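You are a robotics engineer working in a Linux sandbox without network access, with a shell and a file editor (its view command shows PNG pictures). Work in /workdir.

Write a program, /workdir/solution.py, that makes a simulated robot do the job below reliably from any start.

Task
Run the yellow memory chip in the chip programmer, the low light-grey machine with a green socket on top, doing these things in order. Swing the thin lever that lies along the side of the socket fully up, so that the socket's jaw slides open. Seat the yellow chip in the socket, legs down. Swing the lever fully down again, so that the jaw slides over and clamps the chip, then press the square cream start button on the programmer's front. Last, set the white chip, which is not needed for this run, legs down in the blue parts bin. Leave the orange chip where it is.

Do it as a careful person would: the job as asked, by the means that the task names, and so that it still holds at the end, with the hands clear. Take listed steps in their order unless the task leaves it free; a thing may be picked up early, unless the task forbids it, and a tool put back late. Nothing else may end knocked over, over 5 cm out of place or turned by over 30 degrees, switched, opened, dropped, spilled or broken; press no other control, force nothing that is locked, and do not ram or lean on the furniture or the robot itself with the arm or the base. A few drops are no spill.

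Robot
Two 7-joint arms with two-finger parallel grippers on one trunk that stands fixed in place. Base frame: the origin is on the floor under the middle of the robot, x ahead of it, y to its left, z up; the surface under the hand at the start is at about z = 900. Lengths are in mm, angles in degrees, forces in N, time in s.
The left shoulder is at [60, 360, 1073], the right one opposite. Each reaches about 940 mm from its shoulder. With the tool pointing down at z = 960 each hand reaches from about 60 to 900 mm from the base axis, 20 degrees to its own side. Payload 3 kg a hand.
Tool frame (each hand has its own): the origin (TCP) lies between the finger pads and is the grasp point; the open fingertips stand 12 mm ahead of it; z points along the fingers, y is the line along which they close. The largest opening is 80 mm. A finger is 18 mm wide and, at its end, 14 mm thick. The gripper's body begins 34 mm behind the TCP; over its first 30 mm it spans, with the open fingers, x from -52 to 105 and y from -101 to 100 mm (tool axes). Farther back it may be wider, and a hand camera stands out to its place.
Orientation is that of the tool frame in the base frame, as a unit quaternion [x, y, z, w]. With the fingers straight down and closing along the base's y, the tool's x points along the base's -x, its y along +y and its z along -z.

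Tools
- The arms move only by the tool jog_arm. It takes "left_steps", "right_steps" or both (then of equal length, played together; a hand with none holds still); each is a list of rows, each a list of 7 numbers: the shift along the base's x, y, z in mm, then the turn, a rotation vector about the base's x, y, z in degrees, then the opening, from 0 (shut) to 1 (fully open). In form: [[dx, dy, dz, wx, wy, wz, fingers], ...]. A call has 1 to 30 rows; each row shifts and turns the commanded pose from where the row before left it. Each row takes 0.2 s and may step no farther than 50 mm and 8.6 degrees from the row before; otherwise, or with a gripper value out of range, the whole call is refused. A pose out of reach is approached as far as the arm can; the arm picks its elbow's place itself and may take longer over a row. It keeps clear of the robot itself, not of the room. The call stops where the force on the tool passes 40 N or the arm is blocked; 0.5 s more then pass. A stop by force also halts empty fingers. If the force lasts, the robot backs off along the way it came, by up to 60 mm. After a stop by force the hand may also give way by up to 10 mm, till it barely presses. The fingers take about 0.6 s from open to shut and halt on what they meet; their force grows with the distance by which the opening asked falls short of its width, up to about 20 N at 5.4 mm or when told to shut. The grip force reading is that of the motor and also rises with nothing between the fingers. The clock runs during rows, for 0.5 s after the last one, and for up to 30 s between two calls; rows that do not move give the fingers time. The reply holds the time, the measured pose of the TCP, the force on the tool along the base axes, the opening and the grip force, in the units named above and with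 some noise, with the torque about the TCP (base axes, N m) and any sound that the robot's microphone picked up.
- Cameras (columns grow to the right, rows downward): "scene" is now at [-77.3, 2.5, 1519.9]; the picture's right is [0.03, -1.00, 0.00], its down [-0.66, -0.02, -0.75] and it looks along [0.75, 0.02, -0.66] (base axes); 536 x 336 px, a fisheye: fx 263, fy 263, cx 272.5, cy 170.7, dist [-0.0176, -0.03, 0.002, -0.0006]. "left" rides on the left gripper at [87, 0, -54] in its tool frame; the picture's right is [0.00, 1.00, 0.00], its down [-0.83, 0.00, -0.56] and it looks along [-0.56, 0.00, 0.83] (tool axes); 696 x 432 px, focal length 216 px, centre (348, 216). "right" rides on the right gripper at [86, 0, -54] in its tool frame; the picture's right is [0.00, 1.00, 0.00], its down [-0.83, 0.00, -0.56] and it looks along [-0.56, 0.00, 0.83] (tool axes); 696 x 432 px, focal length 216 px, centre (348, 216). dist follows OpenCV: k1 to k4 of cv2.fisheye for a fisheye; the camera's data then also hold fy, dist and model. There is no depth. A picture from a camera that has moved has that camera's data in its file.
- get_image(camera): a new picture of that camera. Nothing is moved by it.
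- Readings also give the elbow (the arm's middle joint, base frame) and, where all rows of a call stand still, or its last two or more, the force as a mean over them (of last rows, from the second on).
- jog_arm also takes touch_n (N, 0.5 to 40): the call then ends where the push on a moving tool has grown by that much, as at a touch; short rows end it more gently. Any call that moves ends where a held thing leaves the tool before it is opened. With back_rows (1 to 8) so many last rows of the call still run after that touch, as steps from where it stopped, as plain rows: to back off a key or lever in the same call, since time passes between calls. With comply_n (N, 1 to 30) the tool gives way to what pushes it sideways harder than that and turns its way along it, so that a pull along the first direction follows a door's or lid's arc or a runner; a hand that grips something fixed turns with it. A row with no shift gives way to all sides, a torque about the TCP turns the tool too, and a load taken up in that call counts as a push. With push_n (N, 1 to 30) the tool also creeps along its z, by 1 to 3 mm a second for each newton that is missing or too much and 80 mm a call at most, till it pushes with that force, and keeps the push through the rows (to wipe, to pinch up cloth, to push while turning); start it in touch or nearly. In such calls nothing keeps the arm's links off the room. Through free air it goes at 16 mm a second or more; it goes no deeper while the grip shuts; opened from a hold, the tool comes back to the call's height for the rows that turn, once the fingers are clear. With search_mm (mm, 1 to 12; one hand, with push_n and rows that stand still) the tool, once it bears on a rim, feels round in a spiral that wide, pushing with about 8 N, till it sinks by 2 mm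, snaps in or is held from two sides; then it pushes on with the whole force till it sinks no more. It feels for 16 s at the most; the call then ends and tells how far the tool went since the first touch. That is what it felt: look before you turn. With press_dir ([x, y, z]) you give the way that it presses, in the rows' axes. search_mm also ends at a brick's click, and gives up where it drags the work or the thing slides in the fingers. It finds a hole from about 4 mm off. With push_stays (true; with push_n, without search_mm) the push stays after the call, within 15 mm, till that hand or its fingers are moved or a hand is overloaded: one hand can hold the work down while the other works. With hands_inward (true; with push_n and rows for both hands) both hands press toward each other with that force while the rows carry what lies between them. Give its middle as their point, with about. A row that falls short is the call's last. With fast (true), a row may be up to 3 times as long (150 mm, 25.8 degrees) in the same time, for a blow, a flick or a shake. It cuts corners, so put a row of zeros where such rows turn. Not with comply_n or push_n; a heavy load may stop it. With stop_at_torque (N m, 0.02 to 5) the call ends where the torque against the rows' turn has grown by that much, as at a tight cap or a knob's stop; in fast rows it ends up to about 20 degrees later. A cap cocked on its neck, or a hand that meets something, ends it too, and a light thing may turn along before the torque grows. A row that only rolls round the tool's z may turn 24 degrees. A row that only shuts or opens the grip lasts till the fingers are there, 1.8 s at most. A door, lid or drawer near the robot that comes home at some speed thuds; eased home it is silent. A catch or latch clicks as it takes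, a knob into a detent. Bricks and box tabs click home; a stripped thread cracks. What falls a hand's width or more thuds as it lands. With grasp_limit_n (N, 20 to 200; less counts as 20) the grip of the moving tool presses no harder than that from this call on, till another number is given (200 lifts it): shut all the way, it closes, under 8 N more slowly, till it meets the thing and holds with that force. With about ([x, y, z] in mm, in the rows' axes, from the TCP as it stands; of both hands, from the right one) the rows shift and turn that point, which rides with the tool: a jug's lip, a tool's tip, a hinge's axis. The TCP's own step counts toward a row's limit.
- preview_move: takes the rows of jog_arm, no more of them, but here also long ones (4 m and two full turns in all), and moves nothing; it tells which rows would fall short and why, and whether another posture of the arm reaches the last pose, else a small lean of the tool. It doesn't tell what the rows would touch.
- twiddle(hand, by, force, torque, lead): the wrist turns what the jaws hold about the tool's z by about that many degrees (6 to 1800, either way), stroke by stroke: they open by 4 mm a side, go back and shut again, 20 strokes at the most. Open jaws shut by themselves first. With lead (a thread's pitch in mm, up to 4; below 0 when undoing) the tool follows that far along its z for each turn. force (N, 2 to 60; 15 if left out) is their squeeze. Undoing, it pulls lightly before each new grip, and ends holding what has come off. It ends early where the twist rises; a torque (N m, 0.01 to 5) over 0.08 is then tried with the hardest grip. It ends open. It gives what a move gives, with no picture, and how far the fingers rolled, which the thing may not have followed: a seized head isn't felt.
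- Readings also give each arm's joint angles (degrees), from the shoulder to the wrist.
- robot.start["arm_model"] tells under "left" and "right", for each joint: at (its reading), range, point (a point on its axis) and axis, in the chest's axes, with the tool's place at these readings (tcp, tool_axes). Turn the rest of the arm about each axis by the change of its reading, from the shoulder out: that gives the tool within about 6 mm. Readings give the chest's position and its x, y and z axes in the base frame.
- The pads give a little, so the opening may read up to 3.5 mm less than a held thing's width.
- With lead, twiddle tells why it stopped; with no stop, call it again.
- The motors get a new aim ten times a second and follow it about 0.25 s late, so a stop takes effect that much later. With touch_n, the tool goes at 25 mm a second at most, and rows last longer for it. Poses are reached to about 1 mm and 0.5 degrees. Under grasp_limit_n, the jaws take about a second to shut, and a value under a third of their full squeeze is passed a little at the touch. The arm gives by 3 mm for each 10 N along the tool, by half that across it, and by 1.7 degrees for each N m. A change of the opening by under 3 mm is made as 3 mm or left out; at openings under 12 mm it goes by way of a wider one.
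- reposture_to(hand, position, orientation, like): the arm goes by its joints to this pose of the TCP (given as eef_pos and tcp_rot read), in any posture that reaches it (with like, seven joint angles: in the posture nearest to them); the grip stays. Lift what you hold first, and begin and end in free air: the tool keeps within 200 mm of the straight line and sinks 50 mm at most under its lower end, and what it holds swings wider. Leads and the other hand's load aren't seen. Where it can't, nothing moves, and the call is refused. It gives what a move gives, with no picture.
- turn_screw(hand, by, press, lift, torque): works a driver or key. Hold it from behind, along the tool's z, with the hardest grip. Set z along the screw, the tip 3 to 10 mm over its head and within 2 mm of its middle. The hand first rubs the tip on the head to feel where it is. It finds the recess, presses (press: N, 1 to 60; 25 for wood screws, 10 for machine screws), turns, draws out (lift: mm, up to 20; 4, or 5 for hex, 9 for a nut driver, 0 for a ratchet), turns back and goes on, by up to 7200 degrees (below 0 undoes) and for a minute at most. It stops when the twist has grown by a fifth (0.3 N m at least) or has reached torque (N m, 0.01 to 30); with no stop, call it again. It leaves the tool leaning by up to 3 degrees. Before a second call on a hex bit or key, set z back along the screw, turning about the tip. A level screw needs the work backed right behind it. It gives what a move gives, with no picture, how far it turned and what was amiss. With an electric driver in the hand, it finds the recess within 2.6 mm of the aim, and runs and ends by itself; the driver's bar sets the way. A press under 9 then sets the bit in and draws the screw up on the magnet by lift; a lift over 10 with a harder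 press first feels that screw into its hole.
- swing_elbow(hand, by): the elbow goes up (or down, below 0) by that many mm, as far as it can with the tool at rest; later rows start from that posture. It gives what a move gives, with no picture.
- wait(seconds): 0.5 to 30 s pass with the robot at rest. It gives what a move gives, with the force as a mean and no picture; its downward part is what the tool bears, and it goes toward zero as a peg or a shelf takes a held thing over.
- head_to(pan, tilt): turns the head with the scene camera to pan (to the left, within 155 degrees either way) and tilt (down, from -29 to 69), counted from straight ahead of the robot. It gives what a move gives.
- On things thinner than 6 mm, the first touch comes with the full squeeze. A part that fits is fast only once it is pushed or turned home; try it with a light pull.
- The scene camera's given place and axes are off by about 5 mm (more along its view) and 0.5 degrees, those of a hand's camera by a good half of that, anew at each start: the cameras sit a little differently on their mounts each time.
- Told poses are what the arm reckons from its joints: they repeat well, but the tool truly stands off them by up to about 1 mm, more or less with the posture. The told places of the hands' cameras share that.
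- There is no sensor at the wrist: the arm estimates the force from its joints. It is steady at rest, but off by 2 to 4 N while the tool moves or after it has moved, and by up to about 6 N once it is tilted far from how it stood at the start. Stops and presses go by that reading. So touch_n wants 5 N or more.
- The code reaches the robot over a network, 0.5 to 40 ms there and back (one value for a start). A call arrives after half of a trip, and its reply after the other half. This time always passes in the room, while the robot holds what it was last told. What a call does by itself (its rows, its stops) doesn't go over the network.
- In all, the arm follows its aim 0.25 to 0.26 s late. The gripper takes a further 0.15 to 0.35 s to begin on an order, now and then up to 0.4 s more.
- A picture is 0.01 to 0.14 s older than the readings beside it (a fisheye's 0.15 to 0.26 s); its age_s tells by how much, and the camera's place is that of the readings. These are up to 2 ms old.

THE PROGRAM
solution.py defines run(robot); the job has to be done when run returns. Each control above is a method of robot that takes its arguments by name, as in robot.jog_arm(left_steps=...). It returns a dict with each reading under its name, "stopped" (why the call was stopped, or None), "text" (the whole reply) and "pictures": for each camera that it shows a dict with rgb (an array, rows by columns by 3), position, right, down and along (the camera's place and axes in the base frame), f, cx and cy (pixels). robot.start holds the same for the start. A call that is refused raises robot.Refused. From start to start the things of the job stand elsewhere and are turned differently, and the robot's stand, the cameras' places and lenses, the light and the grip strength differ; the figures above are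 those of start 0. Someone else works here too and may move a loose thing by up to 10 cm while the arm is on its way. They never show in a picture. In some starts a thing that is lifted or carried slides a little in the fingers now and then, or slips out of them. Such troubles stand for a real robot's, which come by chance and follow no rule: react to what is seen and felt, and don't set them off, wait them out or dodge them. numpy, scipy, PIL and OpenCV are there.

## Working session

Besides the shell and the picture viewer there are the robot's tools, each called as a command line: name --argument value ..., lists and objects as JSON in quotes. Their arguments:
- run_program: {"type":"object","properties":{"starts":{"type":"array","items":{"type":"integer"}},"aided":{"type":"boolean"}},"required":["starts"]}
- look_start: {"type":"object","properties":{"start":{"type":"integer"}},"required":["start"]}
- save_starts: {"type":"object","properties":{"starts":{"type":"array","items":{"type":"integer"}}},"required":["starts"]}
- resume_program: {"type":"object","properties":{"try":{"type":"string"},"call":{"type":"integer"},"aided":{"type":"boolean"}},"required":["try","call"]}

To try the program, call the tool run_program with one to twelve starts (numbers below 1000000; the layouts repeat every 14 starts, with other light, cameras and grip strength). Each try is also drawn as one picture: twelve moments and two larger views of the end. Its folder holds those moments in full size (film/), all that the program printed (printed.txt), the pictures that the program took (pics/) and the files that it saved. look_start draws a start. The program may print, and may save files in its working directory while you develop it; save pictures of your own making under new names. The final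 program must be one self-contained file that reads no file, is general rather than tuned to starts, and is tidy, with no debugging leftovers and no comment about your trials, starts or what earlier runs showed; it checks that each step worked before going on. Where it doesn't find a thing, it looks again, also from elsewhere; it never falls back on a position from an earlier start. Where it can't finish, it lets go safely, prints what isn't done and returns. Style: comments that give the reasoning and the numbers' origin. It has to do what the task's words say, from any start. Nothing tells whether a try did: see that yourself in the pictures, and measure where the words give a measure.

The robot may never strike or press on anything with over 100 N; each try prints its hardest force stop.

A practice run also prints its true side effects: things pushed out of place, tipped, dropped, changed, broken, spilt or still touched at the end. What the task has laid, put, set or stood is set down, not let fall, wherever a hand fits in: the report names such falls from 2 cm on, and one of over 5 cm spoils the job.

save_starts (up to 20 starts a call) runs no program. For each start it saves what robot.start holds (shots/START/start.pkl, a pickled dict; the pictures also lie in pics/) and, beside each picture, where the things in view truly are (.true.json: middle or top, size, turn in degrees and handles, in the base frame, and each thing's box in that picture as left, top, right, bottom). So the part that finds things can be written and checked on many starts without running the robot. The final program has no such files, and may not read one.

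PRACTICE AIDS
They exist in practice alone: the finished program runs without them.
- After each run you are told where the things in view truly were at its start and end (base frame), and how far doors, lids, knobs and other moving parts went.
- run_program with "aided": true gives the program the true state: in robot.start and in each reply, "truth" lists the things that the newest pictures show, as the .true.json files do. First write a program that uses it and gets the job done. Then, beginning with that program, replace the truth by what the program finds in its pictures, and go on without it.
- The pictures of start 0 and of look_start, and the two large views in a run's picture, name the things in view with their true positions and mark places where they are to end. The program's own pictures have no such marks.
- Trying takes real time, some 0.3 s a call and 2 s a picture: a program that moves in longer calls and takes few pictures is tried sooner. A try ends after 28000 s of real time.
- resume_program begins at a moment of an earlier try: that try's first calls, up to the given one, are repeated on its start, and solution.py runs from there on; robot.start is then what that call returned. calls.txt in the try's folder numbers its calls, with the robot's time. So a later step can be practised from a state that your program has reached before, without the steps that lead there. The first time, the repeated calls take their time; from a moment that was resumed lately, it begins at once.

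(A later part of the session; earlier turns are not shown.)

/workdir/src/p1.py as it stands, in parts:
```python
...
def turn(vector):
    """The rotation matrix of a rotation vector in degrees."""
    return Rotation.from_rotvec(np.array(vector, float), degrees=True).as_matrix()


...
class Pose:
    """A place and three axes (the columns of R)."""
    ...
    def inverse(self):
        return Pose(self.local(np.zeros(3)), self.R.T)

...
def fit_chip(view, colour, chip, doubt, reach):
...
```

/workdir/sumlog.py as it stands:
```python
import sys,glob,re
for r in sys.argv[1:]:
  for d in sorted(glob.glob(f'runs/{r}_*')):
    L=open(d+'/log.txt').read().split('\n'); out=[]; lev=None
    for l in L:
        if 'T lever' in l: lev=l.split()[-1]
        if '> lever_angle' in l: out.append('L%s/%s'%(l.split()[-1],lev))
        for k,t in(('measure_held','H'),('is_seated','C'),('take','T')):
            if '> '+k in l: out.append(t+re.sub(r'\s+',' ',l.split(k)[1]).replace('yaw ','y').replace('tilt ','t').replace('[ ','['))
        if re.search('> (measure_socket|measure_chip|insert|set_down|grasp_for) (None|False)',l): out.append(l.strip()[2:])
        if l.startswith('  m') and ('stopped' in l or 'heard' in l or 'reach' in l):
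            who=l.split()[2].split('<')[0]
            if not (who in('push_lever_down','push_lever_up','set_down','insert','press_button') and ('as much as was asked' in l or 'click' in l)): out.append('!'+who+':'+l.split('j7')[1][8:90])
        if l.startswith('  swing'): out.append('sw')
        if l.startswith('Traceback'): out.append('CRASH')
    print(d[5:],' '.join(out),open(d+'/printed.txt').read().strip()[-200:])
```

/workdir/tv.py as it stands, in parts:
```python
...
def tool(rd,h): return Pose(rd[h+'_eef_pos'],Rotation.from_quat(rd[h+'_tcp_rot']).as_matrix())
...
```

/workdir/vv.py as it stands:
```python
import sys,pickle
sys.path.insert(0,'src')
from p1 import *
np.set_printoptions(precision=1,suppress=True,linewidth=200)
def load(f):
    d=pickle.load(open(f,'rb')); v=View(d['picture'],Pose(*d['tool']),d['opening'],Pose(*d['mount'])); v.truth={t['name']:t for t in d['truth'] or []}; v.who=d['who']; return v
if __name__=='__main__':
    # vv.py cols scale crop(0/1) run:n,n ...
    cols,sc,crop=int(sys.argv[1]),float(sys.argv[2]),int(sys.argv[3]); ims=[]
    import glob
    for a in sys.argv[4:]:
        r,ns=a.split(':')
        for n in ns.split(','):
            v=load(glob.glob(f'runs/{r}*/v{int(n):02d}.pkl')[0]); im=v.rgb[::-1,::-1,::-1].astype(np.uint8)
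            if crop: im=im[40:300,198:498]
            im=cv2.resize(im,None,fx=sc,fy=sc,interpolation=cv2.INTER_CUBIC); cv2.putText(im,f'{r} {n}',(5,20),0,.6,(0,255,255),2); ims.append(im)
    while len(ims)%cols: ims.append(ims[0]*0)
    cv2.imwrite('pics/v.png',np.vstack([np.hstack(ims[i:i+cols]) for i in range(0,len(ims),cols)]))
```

run_program --starts '[0,1,2,3]' --aided true

```text
start 0: the program ran to its end; ended at 257 s after 189 calls; force stops 0; side effects: memory chip was dropped, not set down; boot memory chip was let fall 5 cm into its place; blank memory chip was let fall 8 cm into its place; picture: runs/013_start0/film.png
truly, at the start (base frame, mm): boot memory chip middle [363.0, -279.0, 905.0], turned -100.0 degrees; chip socket top [743.0, -671.0, 964.0], turned -135.0 degrees; chip programmer start button middle [645.0, -664.0, 933.0], slid to -0.0 (shut 0.0, open 3.0); blank memory chip middle [658.0, 21.0, 905.0], turned -45.0 degrees; parts bin top [577.0, -169.0, 904.0], turned 12.0 degrees; rechargeable cell middle [261.0, -692.0, 907.0], turned -135.0 degrees; air nozzle middle [343.0, -746.0, 913.0], turned -135.0 degrees; rechargeable cell middle [288.0, -718.0, 907.0], turned -135.0 degrees; test memory chip middle [619.0, -343.0, 905.0], turned -135.0 degrees; cell charger start button middle [525.0, -806.0, 933.0], slid to -0.0 (shut 0.0, open 3.0); air nozzle middle [308.0, -781.0, 913.0], turned -135.0 degrees; chip eraser start button middle [755.0, -463.0, 933.0], slid to -0.0 (shut 0.0, open 3.0); socket jaw middle [749.0, -678.0, 967.0], slid to 4.3 (shut 0.0, open 4.0); cell charger middle [605.0, -816.0, 934.0], turned -45.0 degrees; resistor substrate middle [795.0, -251.0, 909.0], turned -135.0 degrees
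truly, at the end (base frame, mm): chip socket top [742.0, -672.0, 964.0], turned -134.0 degrees; blank memory chip middle [602.0, -162.0, 909.0], turned -51.0 degrees; parts bin top [575.0, -171.0, 904.0], turned 12.0 degrees; test memory chip middle [619.0, -343.0, 905.0], turned -135.0 degrees; resistor substrate middle [795.0, -251.0, 909.0], turned -135.0 degrees; resistor substrate middle [840.0, -206.0, 909.0], turned -135.0 degrees; black work tray top [863.0, -184.0, 903.0], turned -135.0 degrees; resistor substrate middle [885.0, -161.0, 909.0], turned -135.0 degrees; chip eraser start button middle [755.0, -463.0, 933.0], slid to -0.0 (shut 0.0, open 3.0); resistance tester start button middle [907.0, -311.0, 933.0], slid to -0.0 (shut 0.0, open 3.0); resistor substrate middle [931.0, -116.0, 909.0], turned -135.0 degrees; eraser drawer middle [840.0, -465.0, 973.0], slid to 0.0 (shut 0.0, open 115.0)
truly, parts that move: chip programmer start button slides from 0 (shut) to 3 (open) mm: -0 at the start, -0 to 3 on the way, -0 at the end; cell charger start button slides from 0 (shut) to 3 (open) mm: -0 at the start, -0 to -0 on the way, -0 at the end; chip eraser start button slides from 0 (shut) to 3 (open) mm: -0 at the start, -0 to -0 on the way, -0 at the end; socket jaw slides from 0 (shut) to 4 (open) mm: 4.3 at the start, -0 to 4.3 on the way, 4.3 at the end; eraser drawer slides from 0 (shut) to 115 (open) mm: 0 at the start, 0 to 0 on the way, 0 at the end; socket lever turns from 0 (shut) to 85 (open) degrees: 85 at the start, -0 to 85 on the way, 84.9 at the end; resistance tester start button slides from 0 (shut) to 3 (open) mm: -0 at the start, -0 to -0 on the way, -0 at the end; trim stage start button slides from 0 (shut) to 3 (open) mm: -0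 at the start, -0 to -0 on the way, -0 at the end
[('_fake<insert', 1, 0.8789746839689281), ('_fake<lower_into_bin', 0, 0.8511850641134362)]
The yellow chip slipped out of the fingers.
The white chip slipped out of the fingers.

start 1: the program ran to its end; ended at 205 s after 155 calls; force stops 0; side effects: none; picture: runs/013_start1/film.png
truly, at the start (base frame, mm): socket lever middle [696.0, -682.0, 972.0], turned to 85.0 degrees (shut 0.0, open 85.0); boot memory chip middle [354.0, -283.0, 905.0], turned -135.0 degrees; chip socket top [743.0, -671.0, 964.0], turned -135.0 degrees; chip programmer start button middle [645.0, -664.0, 933.0], slid to -0.0 (shut 0.0, open 3.0); blank memory chip middle [638.0, 20.0, 905.0], turned -55.0 degrees; parts bin top [593.0, -176.0, 904.0], turned 32.0 degrees; test memory chip middle [619.0, -343.0, 905.0], turned -135.0 degrees; rechargeable cell middle [261.0, -692.0, 907.0], turned -135.0 degrees
truly, at the end (base frame, mm): socket lever middle [714.0, -702.0, 996.0], turned to 0.4 degrees (shut 0.0, open 85.0); boot memory chip middle [743.0, -672.0, 969.0], turned -134.0 degrees; chip socket top [742.0, -673.0, 964.0], turned -134.0 degrees; chip programmer start button middle [645.0, -667.0, 933.0], slid to -0.0 (shut 0.0, open 3.0); blank memory chip middle [638.0, 20.0, 905.0], turned -55.0 degrees; parts bin top [593.0, -176.0, 904.0], turned 32.0 degrees; socket jaw middle [752.0, -682.0, 967.0], slid to 0.0 (shut 0.0, open 4.0); chip programmer plug middle [861.0, -790.0, 1030.0], turned -135.0 degrees; chip programmer middle [753.0, -683.0, 937.0], turned -44.0 degrees; programmer data cord middle [893.0, -727.0, 955.0]; chip programmer cord middle [833.0, -776.0, 931.0];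 chip eraser middle [870.0, -495.0, 967.0], turned -45.0 degrees; cell charger middle [605.0, -816.0, 934.0], turned -45.0 degrees; eraser drawer middle [840.0, -465.0, 973.0], slid to 0.0 (shut 0.0, open 115.0); chip eraser start button middle [755.0, -463.0, 933.0], slid to -0.0 (shut 0.0, open 3.0); chip eraser plug middle [1013.0, -638.0, 1030.0], turned -135.0 degrees
truly, parts that move: socket lever turns from 0 (shut) to 85 (open) degrees: 85 at the start, -0 to 85 on the way, 0.4 at the end; chip programmer start button slides from 0 (shut) to 3 (open) mm: -0 at the start, -0 to -0 on the way, -0 at the end; socket jaw slides from 0 (shut) to 4 (open) mm: 4.3 at the start, -0 to 4.3 on the way, 0 at the end; chip eraser start button slides from 0 (shut) to 3 (open) mm: -0 at the start, -0 to -0 on the way, -0 at the end; eraser drawer slides from 0 (shut) to 115 (open) mm: 0 at the start, 0 to 0 on the way, 0 at the end; cell charger start button slides from 0 (shut) to 3 (open) mm: -0 at the start, -0 to -0 on the way, -0 at the end
[('_fake<insert', 3, 0.9572981305029946), ('_fake<lower_into_bin', 0, 0.86935820684684)]
The yellow chip slipped out of the fingers.
Trouble: the yellow chip did not go into the socket
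Not done: seat the yellow chip; swing the lever down; press the start button; set the white chip in the bin

start 2: the program ran to its end; ended at 169 s after 121 calls; force stops 0; side effects: memory chip was dropped, not set down; blank memory chip was let fall 12 cm into its place; picture: runs/013_start2/film.png
truly, at the start (base frame, mm): socket lever middle [696.0, -682.0, 972.0], turned to 85.0 degrees (shut 0.0, open 85.0); boot memory chip middle [340.0, -277.0, 905.0], turned -18.0 degrees; chip socket top [743.0, -671.0, 964.0], turned -135.0 degrees; chip programmer start button middle [645.0, -664.0, 933.0], slid to -0.0 (shut 0.0, open 3.0); blank memory chip middle [665.0, 33.0, 905.0], turned -124.0 degrees; parts bin top [523.0, -173.0, 904.0], turned 166.0 degrees; circuit board middle [209.0, -802.0, 905.0], turned -135.0 degrees; rechargeable cell middle [261.0, -692.0, 907.0], turned -135.0 degrees; rechargeable cell middle [288.0, -718.0, 907.0], turned -135.0 degrees; air nozzle middle [308.0, -781.0, 913.0], turned -135.0 degrees; air nozzle middle [343.0, -746.0, 913.0], turned -135.0 degrees; ultrasonic bath start button middle [313.0, -905.0, 933.0], slid to -0.0 (shut 0.0, open 3.0); flux brush middle [283.0, -877.0, 905.0], turned -135.0 degrees; sponge middle [110.0, -951.0, 916.0]; bath cup middle [418.0, -926.0, 1001.0], turned -45.0 degrees; ultrasonic bath middle [418.0, -926.0, 954.0], turned -45.0 degrees
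truly, at the end (base frame, mm): socket lever middle [695.0, -683.0, 972.0], turned to 84.9 degrees (shut 0.0, open 85.0); boot memory chip middle [741.0, -670.0, 969.0], turned -134.0 degrees; chip socket top [742.0, -672.0, 964.0], turned -134.0 degrees; chip programmer start button middle [645.0, -666.0, 933.0], slid to -0.0 (shut 0.0, open 3.0); blank memory chip middle [529.0, -162.0, 909.0], turned -136.0 degrees; parts bin top [523.0, -173.0, 904.0], turned 166.0 degrees; test memory chip middle [619.0, -343.0, 905.0], turned -135.0 degrees; resistor substrate middle [795.0, -251.0, 909.0], turned -135.0 degrees; resistor substrate middle [840.0, -206.0, 909.0], turned -135.0 degrees; black work tray top [863.0, -184.0, 903.0], turned -135.0 degrees; resistor substrate middle [885.0, -161.0, 909.0], turned -135.0 degrees; chip eraser start button middle [755.0, -463.0, 933.0], slid to -0.0 (shut 0.0, open 3.0)
truly, parts that move: socket lever turns from 0 (shut) to 85 (open) degrees: 85 at the start, -0 to 85 on the way, 84.9 at the end; chip programmer start button slides from 0 (shut) to 3 (open) mm: -0 at the start, -0 to 3 on the way, -0 at the end; ultrasonic bath start button slides from 0 (shut) to 3 (open) mm: -0 at the start, -0 to -0 on the way, -0 at the end; socket jaw slides from 0 (shut) to 4 (open) mm: 4.3 at the start, -0 to 4.3 on the way, 4.3 at the end; chip eraser start button slides from 0 (shut) to 3 (open) mm: -0 at the start, -0 to -0 on the way, -0 at the end; eraser drawer slides from 0 (shut) to 115 (open) mm: 0 at the start, 0 to 0 on the way, 0 at the end; cell charger start button slides from 0 (shut) to 3 (open) mm: -0 at the start, -0 to -0 on the way, -0 at the end; trim stage start button slides from 0 (shut) to 3 (open) mm: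 -0 at the start, -0 to -0 on the way, -0 at the end
[('_fake<insert', 3, 0.860003997335079), ('_fake<lower_into_bin', 0, 0.9258052244551747)]
The white chip slipped out of the fingers.
Trouble: the white chip lies where the hand cannot grip it
Not done: set the white chip in the bin

start 3: the program ran to its end; ended at 260 s after 191 calls; force stops 0; side effects: memory chip was dropped, not set down; blank memory chip was let fall 11 cm into its place; picture: runs/013_start3/film.png
truly, at the start (base frame, mm): socket lever middle [695.0, -682.0, 972.0], turned to 85.0 degrees (shut 0.0, open 85.0); boot memory chip middle [354.0, -283.0, 905.0], turned -135.0 degrees; chip socket top [742.0, -672.0, 964.0], turned -135.0 degrees; chip programmer start button middle [645.0, -665.0, 933.0], slid to -0.0 (shut 0.0, open 3.0); blank memory chip middle [658.0, 21.0, 905.0], turned -45.0 degrees; parts bin top [617.0, -164.0, 904.0], turned -126.0 degrees; circuit board middle [209.0, -803.0, 905.0], turned -135.0 degrees; rechargeable cell middle [261.0, -692.0, 907.0], turned -135.0 degrees; rechargeable cell middle [288.0, -718.0, 907.0], turned -135.0 degrees; air nozzle middle [308.0, -781.0, 913.0], turned -135.0 degrees; air nozzle middle [343.0, -746.0, 913.0], turned -135.0 degrees; ultrasonic bath start button middle [312.0, -905.0, 933.0], slid to -0.0 (shut 0.0, open 3.0); flux brush middle [283.0, -877.0, 905.0], turned -135.0 degrees; sponge middle [110.0, -951.0, 916.0]; bath cup middle [417.0, -926.0, 1001.0], turned -45.0 degrees; ultrasonic bath middle [417.0, -926.0, 954.0], turned -45.0 degrees
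truly, at the end (base frame, mm): socket lever middle [695.0, -683.0, 972.0], turned to 84.9 degrees (shut 0.0, open 85.0); boot memory chip middle [741.0, -670.0, 969.0], turned -135.0 degrees; chip socket top [742.0, -672.0, 964.0], turned -135.0 degrees; chip programmer start button middle [645.0, -666.0, 933.0], slid to -0.0 (shut 0.0, open 3.0); blank memory chip middle [600.0, -184.0, 909.0], turned -67.0 degrees; parts bin top [617.0, -164.0, 904.0], turned -126.0 degrees; test memory chip middle [619.0, -343.0, 905.0], turned -135.0 degrees; resistor substrate middle [795.0, -252.0, 909.0], turned -135.0 degrees; resistor substrate middle [840.0, -206.0, 909.0], turned -135.0 degrees; black work tray top [863.0, -184.0, 903.0], turned -135.0 degrees; resistor substrate middle [885.0, -161.0, 909.0], turned -135.0 degrees; chip eraser start button middle [754.0, -463.0, 933.0], slid to -0.0 (shut 0.0, open 3.0); eraser drawer middle [840.0, -465.0, 973.0], slid to 0.0 (shut 0.0, open 115.0); resistor substrate middle [931.0, -116.0, 909.0], turned -135.0 degrees; chip eraser middle [870.0, -495.0, 967.0], turned -45.0 degrees
truly, parts that move: socket lever turns from 0 (shut) to 85 (open) degrees: 85 at the start, -0 to 85 on the way, 84.9 at the end; chip programmer start button slides from 0 (shut) to 3 (open) mm: -0 at the start, -0 to 2 on the way, -0 at the end; ultrasonic bath start button slides from 0 (shut) to 3 (open) mm: -0 at the start, -0 to -0 on the way, -0 at the end; socket jaw slides from 0 (shut) to 4 (open) mm: 4.3 at the start, -0 to 4.3 on the way, 4.3 at the end; chip eraser start button slides from 0 (shut) to 3 (open) mm: -0 at the start, -0 to -0 on the way, -0 at the end; eraser drawer slides from 0 (shut) to 115 (open) mm: 0 at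 the start, 0 to 0 on the way, 0 at the end; cell charger start button slides from 0 (shut) to 3 (open) mm: -0 at the start, -0 to -0 on the way, -0 at the end; resistance tester start button slides from 0 (shut) to 3 (open) mm: -0 at the start, -0 to -0 on the way, -0 at the end
[('_fake<insert', 3, 0.7882984711786922), ('_fake<lower_into_bin', 0, 0.9975676527076749)]
The yellow chip slipped out of the fingers.
The white chip slipped out of the fingers.
```

```bash
cd /workdir && python - <<'E'
from vv import *
ims=[]
for f in ('runs/010_start7/v18.pkl','runs/010_start7/v19.pkl','runs/010_start6/v18.pkl','runs/010_start6/v19.pkl'):
    v=load(f)
    best=max((fit_chip(v,'white',v.tool@Pose([0,0,z],turn([0,0,y])@np.diag([-1.,1,-1])),[1,1,2,4,4,2],4) for y in (90,-90) for z in (7,9,11)),key=lambda f:f[1].mean())
    h=v.tool.inverse()@best[0]; print(f,h.p,h.yaw,h.tilt,best[1].mean().round(2))
    im=v.rgb[::-1,::-1,::-1].astype(np.uint8)[90:170,288:408]; ims.append(cv2.resize(im,None,fx=5,fy=5,interpolation=cv2.INTER_CUBIC))
cv2.imwrite('pics/v.png',np.vstack([np.hstack(ims[:2]),np.hstack(ims[2:])]))
E
python sumlog.py 013 | cut -c1-900
```

```text
runs/010_start7/v18.pkl [-1.1  0.   9.7] -89.38881605132202 0.41184612449705943 0.99
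runs/010_start7/v19.pkl [-1.1  0.   9.7] -89.40267593446566 0.40193636609029076 0.99
runs/010_start6/v18.pkl [-0.3  0.1  8.1] 89.98164210196967 0.7533387877886297 0.99
runs/010_start6/v19.pkl [-0.2  0.1  8.1] 89.91361345454695 0.7558257802331486 0.98
013_start0 L84.75/85.0 L7.75/8.0 L-0.25/0.0 T True T True H [0.1 0. 8.3] y0.1 t1.8 !_fake: J-12,45,-19 stopped in row 5 (right hand): the force on the tool changed by as mu C True L-0.25/0.0 L77.0/77.7 !_fake:2,36,-32 stopped in row 13 (right hand): the force on the tool changed by as much  L84.5/85.0 !_fake:6,23,-32  ['heard: click'] T True T False T False T True !_fake:09 J25,13,-5 stopped in row 12 (right hand): the force on the tool changed by as m [('_fake<insert', 1, 0.8789746839689281), ('_fake<lower_into_bin', 0, 0.8511850641134362)]
The yellow chip slipped out of the fingers.
The white chip slipped out of the fingers.
013_start1 L84.0/85.0 L9.5/10.1 !_fake:-14,36,-18 stopped in row 12 (right hand): the force on the tool changed by as muc L-0.25/0.0 T True H [-0.8 -0.1 7.9] y-0.0 t0.8 T False grasp_for None !_fake:2,48,-38 stopped in row 5 (right hand): the force on the tool changed by as much a T False grasp_for None !_fake:60 J-16,42,-14 stopped in row 4 (right hand): the force on the tool changed by as  T False grasp_for None measure_chip None T False grasp_for None measure_chip None T False grasp_for None measure_chip None T False grasp_for None measure_chip None T False grasp_for None measure_chip None T False grasp_for None measure_chip None T False  yellow chip slipped out of the fingers.
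Trouble: the yellow chip did not go into the socket
Not done: seat the yellow chip; swing the lever down; press the start button; set the white chip in the bin
013_start2 L83.5/85.0 L9.75/10.4 L-0.75/0.0 sw T True H [-0.6 0. 6.8] y0.0 t0.0 !_fake: J-34,44,15 stopped in row 5 (right hand): the force on the tool changed by as muc C True L-0.5/0.0 L75.0/75.4 !_fake:-26,32,-1 stopped in row 14 (right hand): the force on the tool changed by as much L84.5/85.0 !_fake:-21,19,-7  ['heard: click'] T True grasp_for None 7335079), ('_fake<lower_into_bin', 0, 0.9258052244551747)]
The white chip slipped out of the fingers.
Trouble: the white chip lies where the hand cannot grip it
Not done: set the white chip in the bin
013_start3 L83.75/85.0 L8.0/8.5 !_fake:-32,35,6 stopped in row 12 (right hand): the force on the tool changed by as much  L-0.5/0.0 sw T True H [-0.5 0.1 7.4] y-0.1 t0.0 T True H [0.1 0.1 7.6] y0.1 t0.4 !_fake: J-16,43,-13 stopped in row 5 (right hand): the force on the tool changed by as mu C False T True H [-1.1 0.1 7.6] y-0.1 t1.5 C True L-0.75/0.0 L78.0/78.8 !_fake:6,35,-27 stopped in row 12 (right hand): the force on the tool changed by as much  L84.75/85.0 !_fake:1,21,-28 stopped in row 10 (right hand): the force on the tool changed by as much  T True T True !_fake: J26,18,-8 stopped in row 13 (right hand): the force on the tool changed by as muc [('_fake<insert', 3, 0.7882984711786922), ('_fake<lower_into_bin', 0, 0.9975676527076749)]
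The yellow chip slipped out of the fingers.
The white chip slipped out of the fingers.
```

View /workdir/pics/v.png

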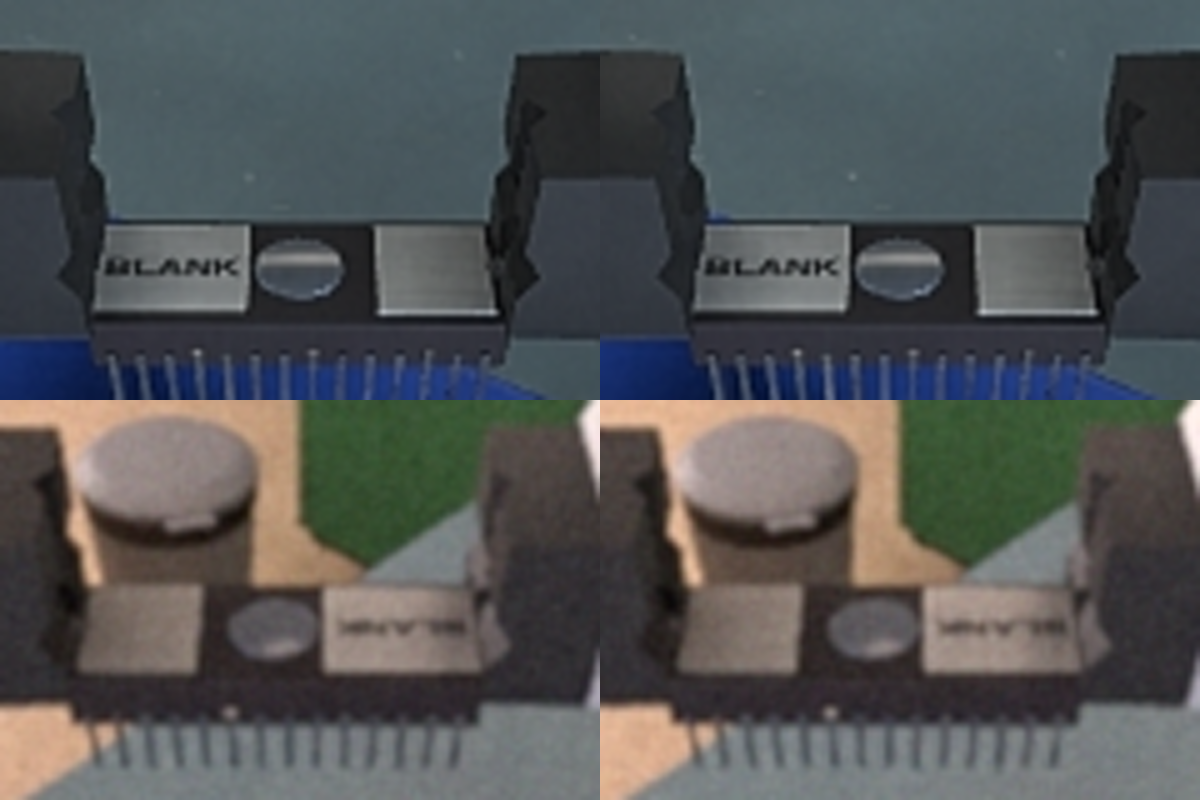

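```bash
cd /workdir && awk '/FAKE DROP _fake<lower/{f=1} f' runs/013_start0/log.txt | grep -v "T lever\|travel" | cut -c1-190 | head -60; awk '/FAKE DROP _fake<lower/{f=1} f' runs/013_start2/log.txt | grep -v "T lever\|travel" | cut -c1-190 | tail -7
```

```text
  FAKE DROP _fake<lower_into_bin [ 588.4 -141.3 1036.6]
v22 look_from<overview<find<find_chip<bin_wh
      T blank [589.0, -139.0, 909.0] -24.0 0 [904.0, 913.0] in tool [ -1.9   1.6 221.5]
      T parts bin [577.0, -169.0, 904.0] 12.0
    > find_bin [ 576.8 -169.8  960. ] yaw 12.2 tilt 0.0
v23 look_from<measure<find<find_chip<bin_whi
      T blank [589.0, -139.0, 909.0] -24.0 0 [904.0, 913.0] in tool [  1.9  -0.2 131.3]
      T parts bin [577.0, -169.0, 904.0] 12.0
    > find_bin [ 577.  -169.6  960. ] yaw 12.2 tilt 0.0
    > measure_chip [ 589.9 -138.9  913.4] yaw -23.6 tilt 0.0
    > grasp_for [ 586.5 -140.6  922.2] yaw -23.6 tilt 18.4
v24 take<bin_white
      T blank [589.0, -139.0, 909.0] -24.0 0 [904.0, 913.0] in tool [-13.9  14.9  67.9]
      T parts bin [577.0, -169.0, 904.0] 12.0
    > find_bin [ 577.3 -169.4  960. ] yaw 12.2 tilt 0.0
    > measure_chip [ 588.9 -138.8  913.4] yaw -23.6 tilt 0.0
  m t185.9 _fake<take<bin_white [ 585.8 -140.3  980.7] err [0.3 0.2 0.7] 0.1 F [0.2 0.3 0.4] w 28.8 j7 -138/-137 J29,4,-6  
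  m t188.4 _fake<take<bin_white [ 585.9 -140.1  929.7] err [ 0.4  0.4 -0.5] 0.1 F [0.6 0.  0.9] w 28.8 j7 -143/-137 J34,10,-11  
  m t189.8 _fake<take<bin_white [ 585.7 -140.3  924.3] err [0.5 0.6 1.6] 0.1 F [-0.1  1.6  4.6] w 28.6 j7 -143/-137 J34,11,-10  
  m t190.7 _fake<rise_to<take [ 585.3 -140.7 1010.1] err [0.1 0.2 0.1] 0.1 F [ 0.7 -0.4  0.6] w 28.8 j7 -138/-137 J34,1,-12  
    > take False
v25 look_from<overview<find<find_chip<bin_wh
      T blank [589.0, -139.0, 909.0] -24.0 0 [904.0, 913.0] in tool [ -3.5   0.2 220.6]
      T parts bin [577.0, -170.0, 904.0] 12.0
    > find_bin [ 576.5 -169.9  960. ] yaw 12.2 tilt 0.0
v26 look_from<measure<find<find_chip<bin_whi
      T blank [589.0, -139.0, 909.0] -24.0 0 [904.0, 913.0] in tool [  2.2   1.5 130.3]
      T parts bin [577.0, -170.0, 904.0] 12.0
    > find_bin [ 577.  -169.9  960. ] yaw 12.3 tilt 0.0
    > measure_chip [ 589.9 -139.3  913.4] yaw -23.5 tilt 0.0
    > grasp_for [ 588.2 -141.6  921.8] yaw 144.5 tilt 14.0
v27 take<bin_white
      T blank [589.0, -139.0, 909.0] -24.0 0 [904.0, 913.0] in tool [  1.6 -14.7  69.2]
      T parts bin [577.0, -170.0, 904.0] 12.0
    > find_bin None
    > measure_chip [ 589.3 -139.5  913.5] yaw -23.6 tilt 0.0
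  m t205.8 _fake<take<bin_white [ 588.3 -141.7  979.6] err [ 0.7  0.2 -0.4] 0.3 F [-0.3 -0.9  0.7] w 33.4 j7 46/58 J29,6,-8  
  m t208.6 _fake<take<bin_white [ 587.9 -141.9  929. ] err [ 0.3 -0.  -0.9] 0.3 F [1.1 0.7 2. ] w 33.4 j7 41/58 J33,12,-11  
  m t209.9 _fake<take<bin_white [ 587.9 -141.9  923.2] err [ 0.6 -0.   0.4] 0.3 F [-0.5  0.5  3.4] w 33.2 j7 41/58 J33,12,-10  
  m t211.0 _fake<grip<take<bin_white [ 588.4 -141.9  925. ] err [ 1.1 -0.   2.2] 0.2 F [-0.5  1.1  6.7] w 0.0 j7 41/58 J33,12,-10  
  m t212.7 _fake<grip<take<bin_white [ 588.3 -141.9  925.1] err [ 1.  -0.   2.3] 0.3 F [-0.6  0.3  0.6] w 34.0 j7 41/58 J33,12,-11  
  m t213.6 _fake<rise_to<take [ 588.1 -142.3 1009.6] err [ 0.8 -0.4 -0.4] 0.4 F [-0.5  0.8  0.5] w 34.0 j7 48/58 J33,3,-12  
    > take False
v28 look_from<overview<find<find_chip<bin_wh
      T blank [594.0, -133.0, 909.0] -35.0 0 [904.0, 913.0] in tool [ -9.3   7.3 220.6]
      T parts bin [578.0, -168.0, 904.0] 12.0
    > find_bin [ 577.5 -169.   960. ] yaw 12.0 tilt 0.0
v29 look_from<measure<find<find_chip<bin_whi
      T blank [594.0, -133.0, 909.0] -35.0 0 [904.0, 913.0] in tool [  2.4   1.6 130.2]
      T parts bin [578.0, -168.0, 904.0] 12.0
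    > find_bin [ 577.6 -168.7  960. ] yaw 12.0 tilt 0.0
    > measure_chip [ 594.7 -132.8  913.4] yaw -35.5 tilt 0.0
    > grasp_for [ 593.  -135.2  921.8] yaw -35.5 tilt 14.0
v30 take<bin_white
      T blank [594.0, -133.0, 909.0] -35.0 0 [904.0, 913.0] in tool [ 0.1 15.6 67.7]
      T parts bin [578.0, -168.0, 904.0] 12.0
    > find_bin None
    > measure_chip [ 593.9 -132.6  913.5] yaw -35.4 tilt 0.0
  m t228.3 _fake<take<bin_white [ 592.9 -134.   978.8] err [ 0.6  0.9 -1.2] 0.3 F [ 0.2 -0.1 -0.2] w 26.8 j7 -133/-121 J24,7,-2  
  m t231.0 _fake<take<bin_white [ 592.6 -134.3  928.3] err [ 0.3  0.6 -1.6] 0.3 F [ 0.  -0.3  0.7] w 26.8 j7 -137/-121 J27,12,-5  
      T blank [529.0, -162.0, 909.0] -136.0 0 [904.0, 913.0] in tool [ -0.6   1.5 131. ]
      T parts bin [523.0, -173.0, 904.0] 166.0
    > find_bin [ 521.9 -174.   960. ] yaw -14.3 tilt 0.0
    > measure_chip [ 528.9 -162.5  913.3] yaw -136.5 tilt 0.0
    > grasp_for None
  m t168.8 _fake<clear_hands [ 529.4 -163.4 1130.9] err [-0.1 -0.2  0.9] 0.2 F [-0.6  0.7 -0.4] w 80.1 j7 -3/-0 J-2,-10,24  
END cpu 17
```

```bash
cd /workdir && awk '/FAKE DROP _fake<insert/{f=1} /swing_lever/{if(f)exit} f' runs/013_start3/log.txt | grep -v "T lever\|travel\|find_bin\|T chip s" | cut -c1-170 | sed -n 8,45p
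```

```text
v12 take<seat_yellow
      T boot  [742.0, -673.0, 971.0] -134.0 8 [964.0, 978.0] in tool [-3.5  1.6 61.3]
    > measure_chip [ 743.3 -671.1  974.3] yaw -133.9 tilt 7.4
  m t88.9 _fake<take<seat_yellow [-0.6  3.  62.7] err [-0.1  0.7  0.4] 0.1 F [-0.4 -0.4 -0.5] w 26.8 j7 -72/-71 J-13,45,-17  
  m t91.3 _fake<take<seat_yellow [-0.6  3.7 21.9] err [0.4 1.1 1.1] 0.1 F [ 0.1  0.2 -0.6] w 26.8 j7 -72/-70 J-13,46,-16  
  m t92.8 _fake<take<seat_yellow [ 0.   2.2 14. ] err [0.1 0.8 2.4] 0.1 F [0.7 0.5 0.9] w 26.8 j7 -72/-71 J-13,46,-16  
  m t93.9 _fake<grip<take<seat_yellow [ 0.2  2.3 14.1] err [0.3 0.7 2.5] 0.1 F [ 0.6 -0.7  1.7] w 14.6 j7 -72/-71 J-13,46,-16  
  m t95.2 _fake<take<seat_yellow [ 0.4  2.4 73.8] err [0.5 0.6 1.5] 0.1 F [ 0.1  0.1 -1.4] w 14.6 j7 -72/-71 J-14,45,-16  
    > take True
v13 look_at_socket<insert<seat_yellow
      T boot  [742.0, -672.0, 1023.0] -135.0 1 [1018.0, 1028.0] in tool [ 1.2  0.4 12. ]
    > measure_socket [ 742.5 -671.8  968.8] yaw -44.8 tilt 0.0
    > measure_held [0.1 0.1 7.6] yaw 0.1 tilt 0.4
  m t100.0 _fake<insert<seat_yellow [ 0.1  0.1 27.4] err [-0.2 -0.2  1.1] 0.1 F [ 2.2  0.7 -1.6] w 14.6 j7 -71/-70 J-13,46,-16  
  m t103.2 _fake<insert<seat_yellow [-0.3  1.1 19. ] err [0.3 0.8 2.2] 0.2 F [-0.1  0.7 -0.6] w 14.6 j7 -71/-70 J-13,46,-16  
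  m t105.4 _fake<insert<seat_yellow [-0.2  2.6 16.9] err [0.9 1.2 2.5] 0.2 F [1.7 0.8 1.3] w 14.6 j7 -74/-70 J-16,43,-13  
  m t107.0 _fake<insert<seat_yellow [-0.5  2.3 16.9] err [1.1 1.9 6.7] 0.3 F [ 0.5  1.1 -0.2] w 14.6 j7 -74/-70 J-16,43,-13 stopped in row 5 (right hand): the force on th
  m t108.2 _fake<grip<insert<seat_yellow [-0.5  2.4 16.8] err [ 0.   0.1 -0.1] 0.0 F [ 0.7  1.2 -1. ] w 24.5 j7 -74/-70 J-16,43,-13  
  m t109.1 _fake<rise_to<insert [-0.4  2.  68.1] err [-0.2 -0.3 -0.1] 0.1 F [-0.1  0.5 -1.2] w 24.5 j7 -74/-70 J-16,42,-13  
    > insert True
v14 look_at_socket<is_seated<seat_yellow
      T boot  [743.0, -671.0, 971.0] -134.0 8 [964.0, 978.0] in tool [-1.5  0.2 65.7]
    > measure_socket [ 742.3 -671.9  968.7] yaw -44.8 tilt 0.0
    > is_seated False
v15 look_from<overview<find<find_chip<seat_y
      T boot  [743.0, -671.0, 971.0] -134.0 8 [964.0, 978.0] in tool [-50.7   0.8 158.7]
v16 look_from<measure<find<find_chip<seat_ye
      T boot  [743.0, -671.0, 971.0] -134.0 8 [964.0, 978.0] in tool [  0.9  -0.3 132.4]
    > measure_chip [ 742.8 -671.6  976.3] yaw -135.4 tilt 5.5
    > grasp_for [ 742.2 -672.   983.5] yaw -135.4 tilt 5.5
v17 take<seat_yellow
      T boot  [743.0, -671.0, 971.0] -134.0 8 [964.0, 978.0] in tool [ 4.2  0.8 62. ]
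    > measure_chip [ 742.7 -672.1  976. ] yaw -134.2 tilt 6.7
  m t124.5 _fake<take<seat_yellow [ 0.5 -1.  64.4] err [-0.3 -0.3 -0.4] 0.2 F [0.1 1.1 0.1] w 27.0 j7 -77/-70 J-19,40,-11  
  m t126.8 _fake<take<seat_yellow [ 0.3 -0.3 21.9] err [ 0.1  0.3 -0.7] 0.2 F [-1.5  1.  -0.5] w 27.0 j7 -78/-70 J-19,41,-11  
  m t128.2 _fake<take<seat_yellow [ 0.5 -1.2 14.7] err [-0.3 -0.  -0.5] 0.2 F [-0.1  1.4  0.4] w 27.0 j7 -78/-70 J-19,42,-11  
  m t129.5 _fake<grip<take<seat_yellow [ 0.6 -1.2 14.7] err [-0.2 -0.1 -0.5] 0.2 F [0.  1.3 0.5] w 14.6 j7 -78/-70 J-19,42,-11  
  m t130.7 _fake<take<seat_yellow [ 0.1 -0.8 74.5] err [-0.3  0.5 -0.3] 0.2 F [ 0.2  0.6 -0.8] w 14.6 j7 -77/-70 J-19,40,-11  
```

```bash
cd /workdir && for d in runs/010_start{3,4,5,6,7,12,13} runs/011_start{6,7,10,11} runs/013_start{0,2}; do awk '/measure_held/{f=1;next} /grip</{f=0} f' $d/log.txt | grep "^  m" | head -4 | sed -E 's/.* err (\[[^]]*\]) ([0-9.]+) F (\[[^]]*\]).*/\1/' | tr '\n' ' '; echo $d; done
```

```text
[ 0.9  1.3 -0.4] [0.8 1.3 0.1] [ 0.3 -0.1  0. ] [0.9 0.6 4.2] runs/010_start3
[ 1.2  0.2 -0.3] [1.2 0.5 0.2] [0.2 0.4 0.1] [0.6 0.9 2.7] runs/010_start4
[-0.5 -1.   0.1] [0.3 0.  1.3] [-0.4  0.5  1.4] [0.3 0.1 2.9] runs/010_start5
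[ 1.3 -0.5  0.6] [ 0.6 -0.2  1.1] [ 0.  -0.8  0.7] [ 0.7 -0.2  3.6] runs/010_start6
[ 0.2 -0.2  0.4] [ 0.1 -0.6  1. ] [ 0.4 -0.1  0.5] [ 1.  -0.2  1.9] runs/010_start7
[-0.9  0.8  1.3] [-0.4  0.9  1.1] [-0.9  0.4  1.1] [-0.5  1.1  2.6] runs/010_start12
[ 0.1 -0.8  0.9] [ 0.1 -0.3  1.1] [ 0.2 -0.6  0.9] [ 0.8 -0.3  3.5] runs/010_start13
[-0.7 -1.8 -0. ] [ 0.1 -1.2 -0. ] [-0.1 -1.4  0.2] [ 0.5 -0.8  4.5] runs/011_start6
[-0.3  0.2  0.5] [-0.2  0.3  0.5] [-0.8  0.2  1. ] [-0.2  0.6  2.1] runs/011_start7
[-0.2 -0.   0.5] [-0.3 -0.   0.7] [-0.6 -0.4  0.8] [0.  0.3 2.8] runs/011_start10
[-1.2 -0.   0.7] [-0.6  0.1  1.2] [-0.9  0.2  1.1] [0.1 0.7 3.8] runs/011_start11
[ 1.1 -0.4 -0.3] [ 1.  -0.3  0.1] [ 0.3 -1.9 -0.2] [ 0.8 -0.8  2.8] runs/013_start0
[ 1.7  1.4 -1.1] [ 1.   1.1 -1.1] [1.  1.1 0.4] [-0.1 -0.   1.5] runs/013_start2
```

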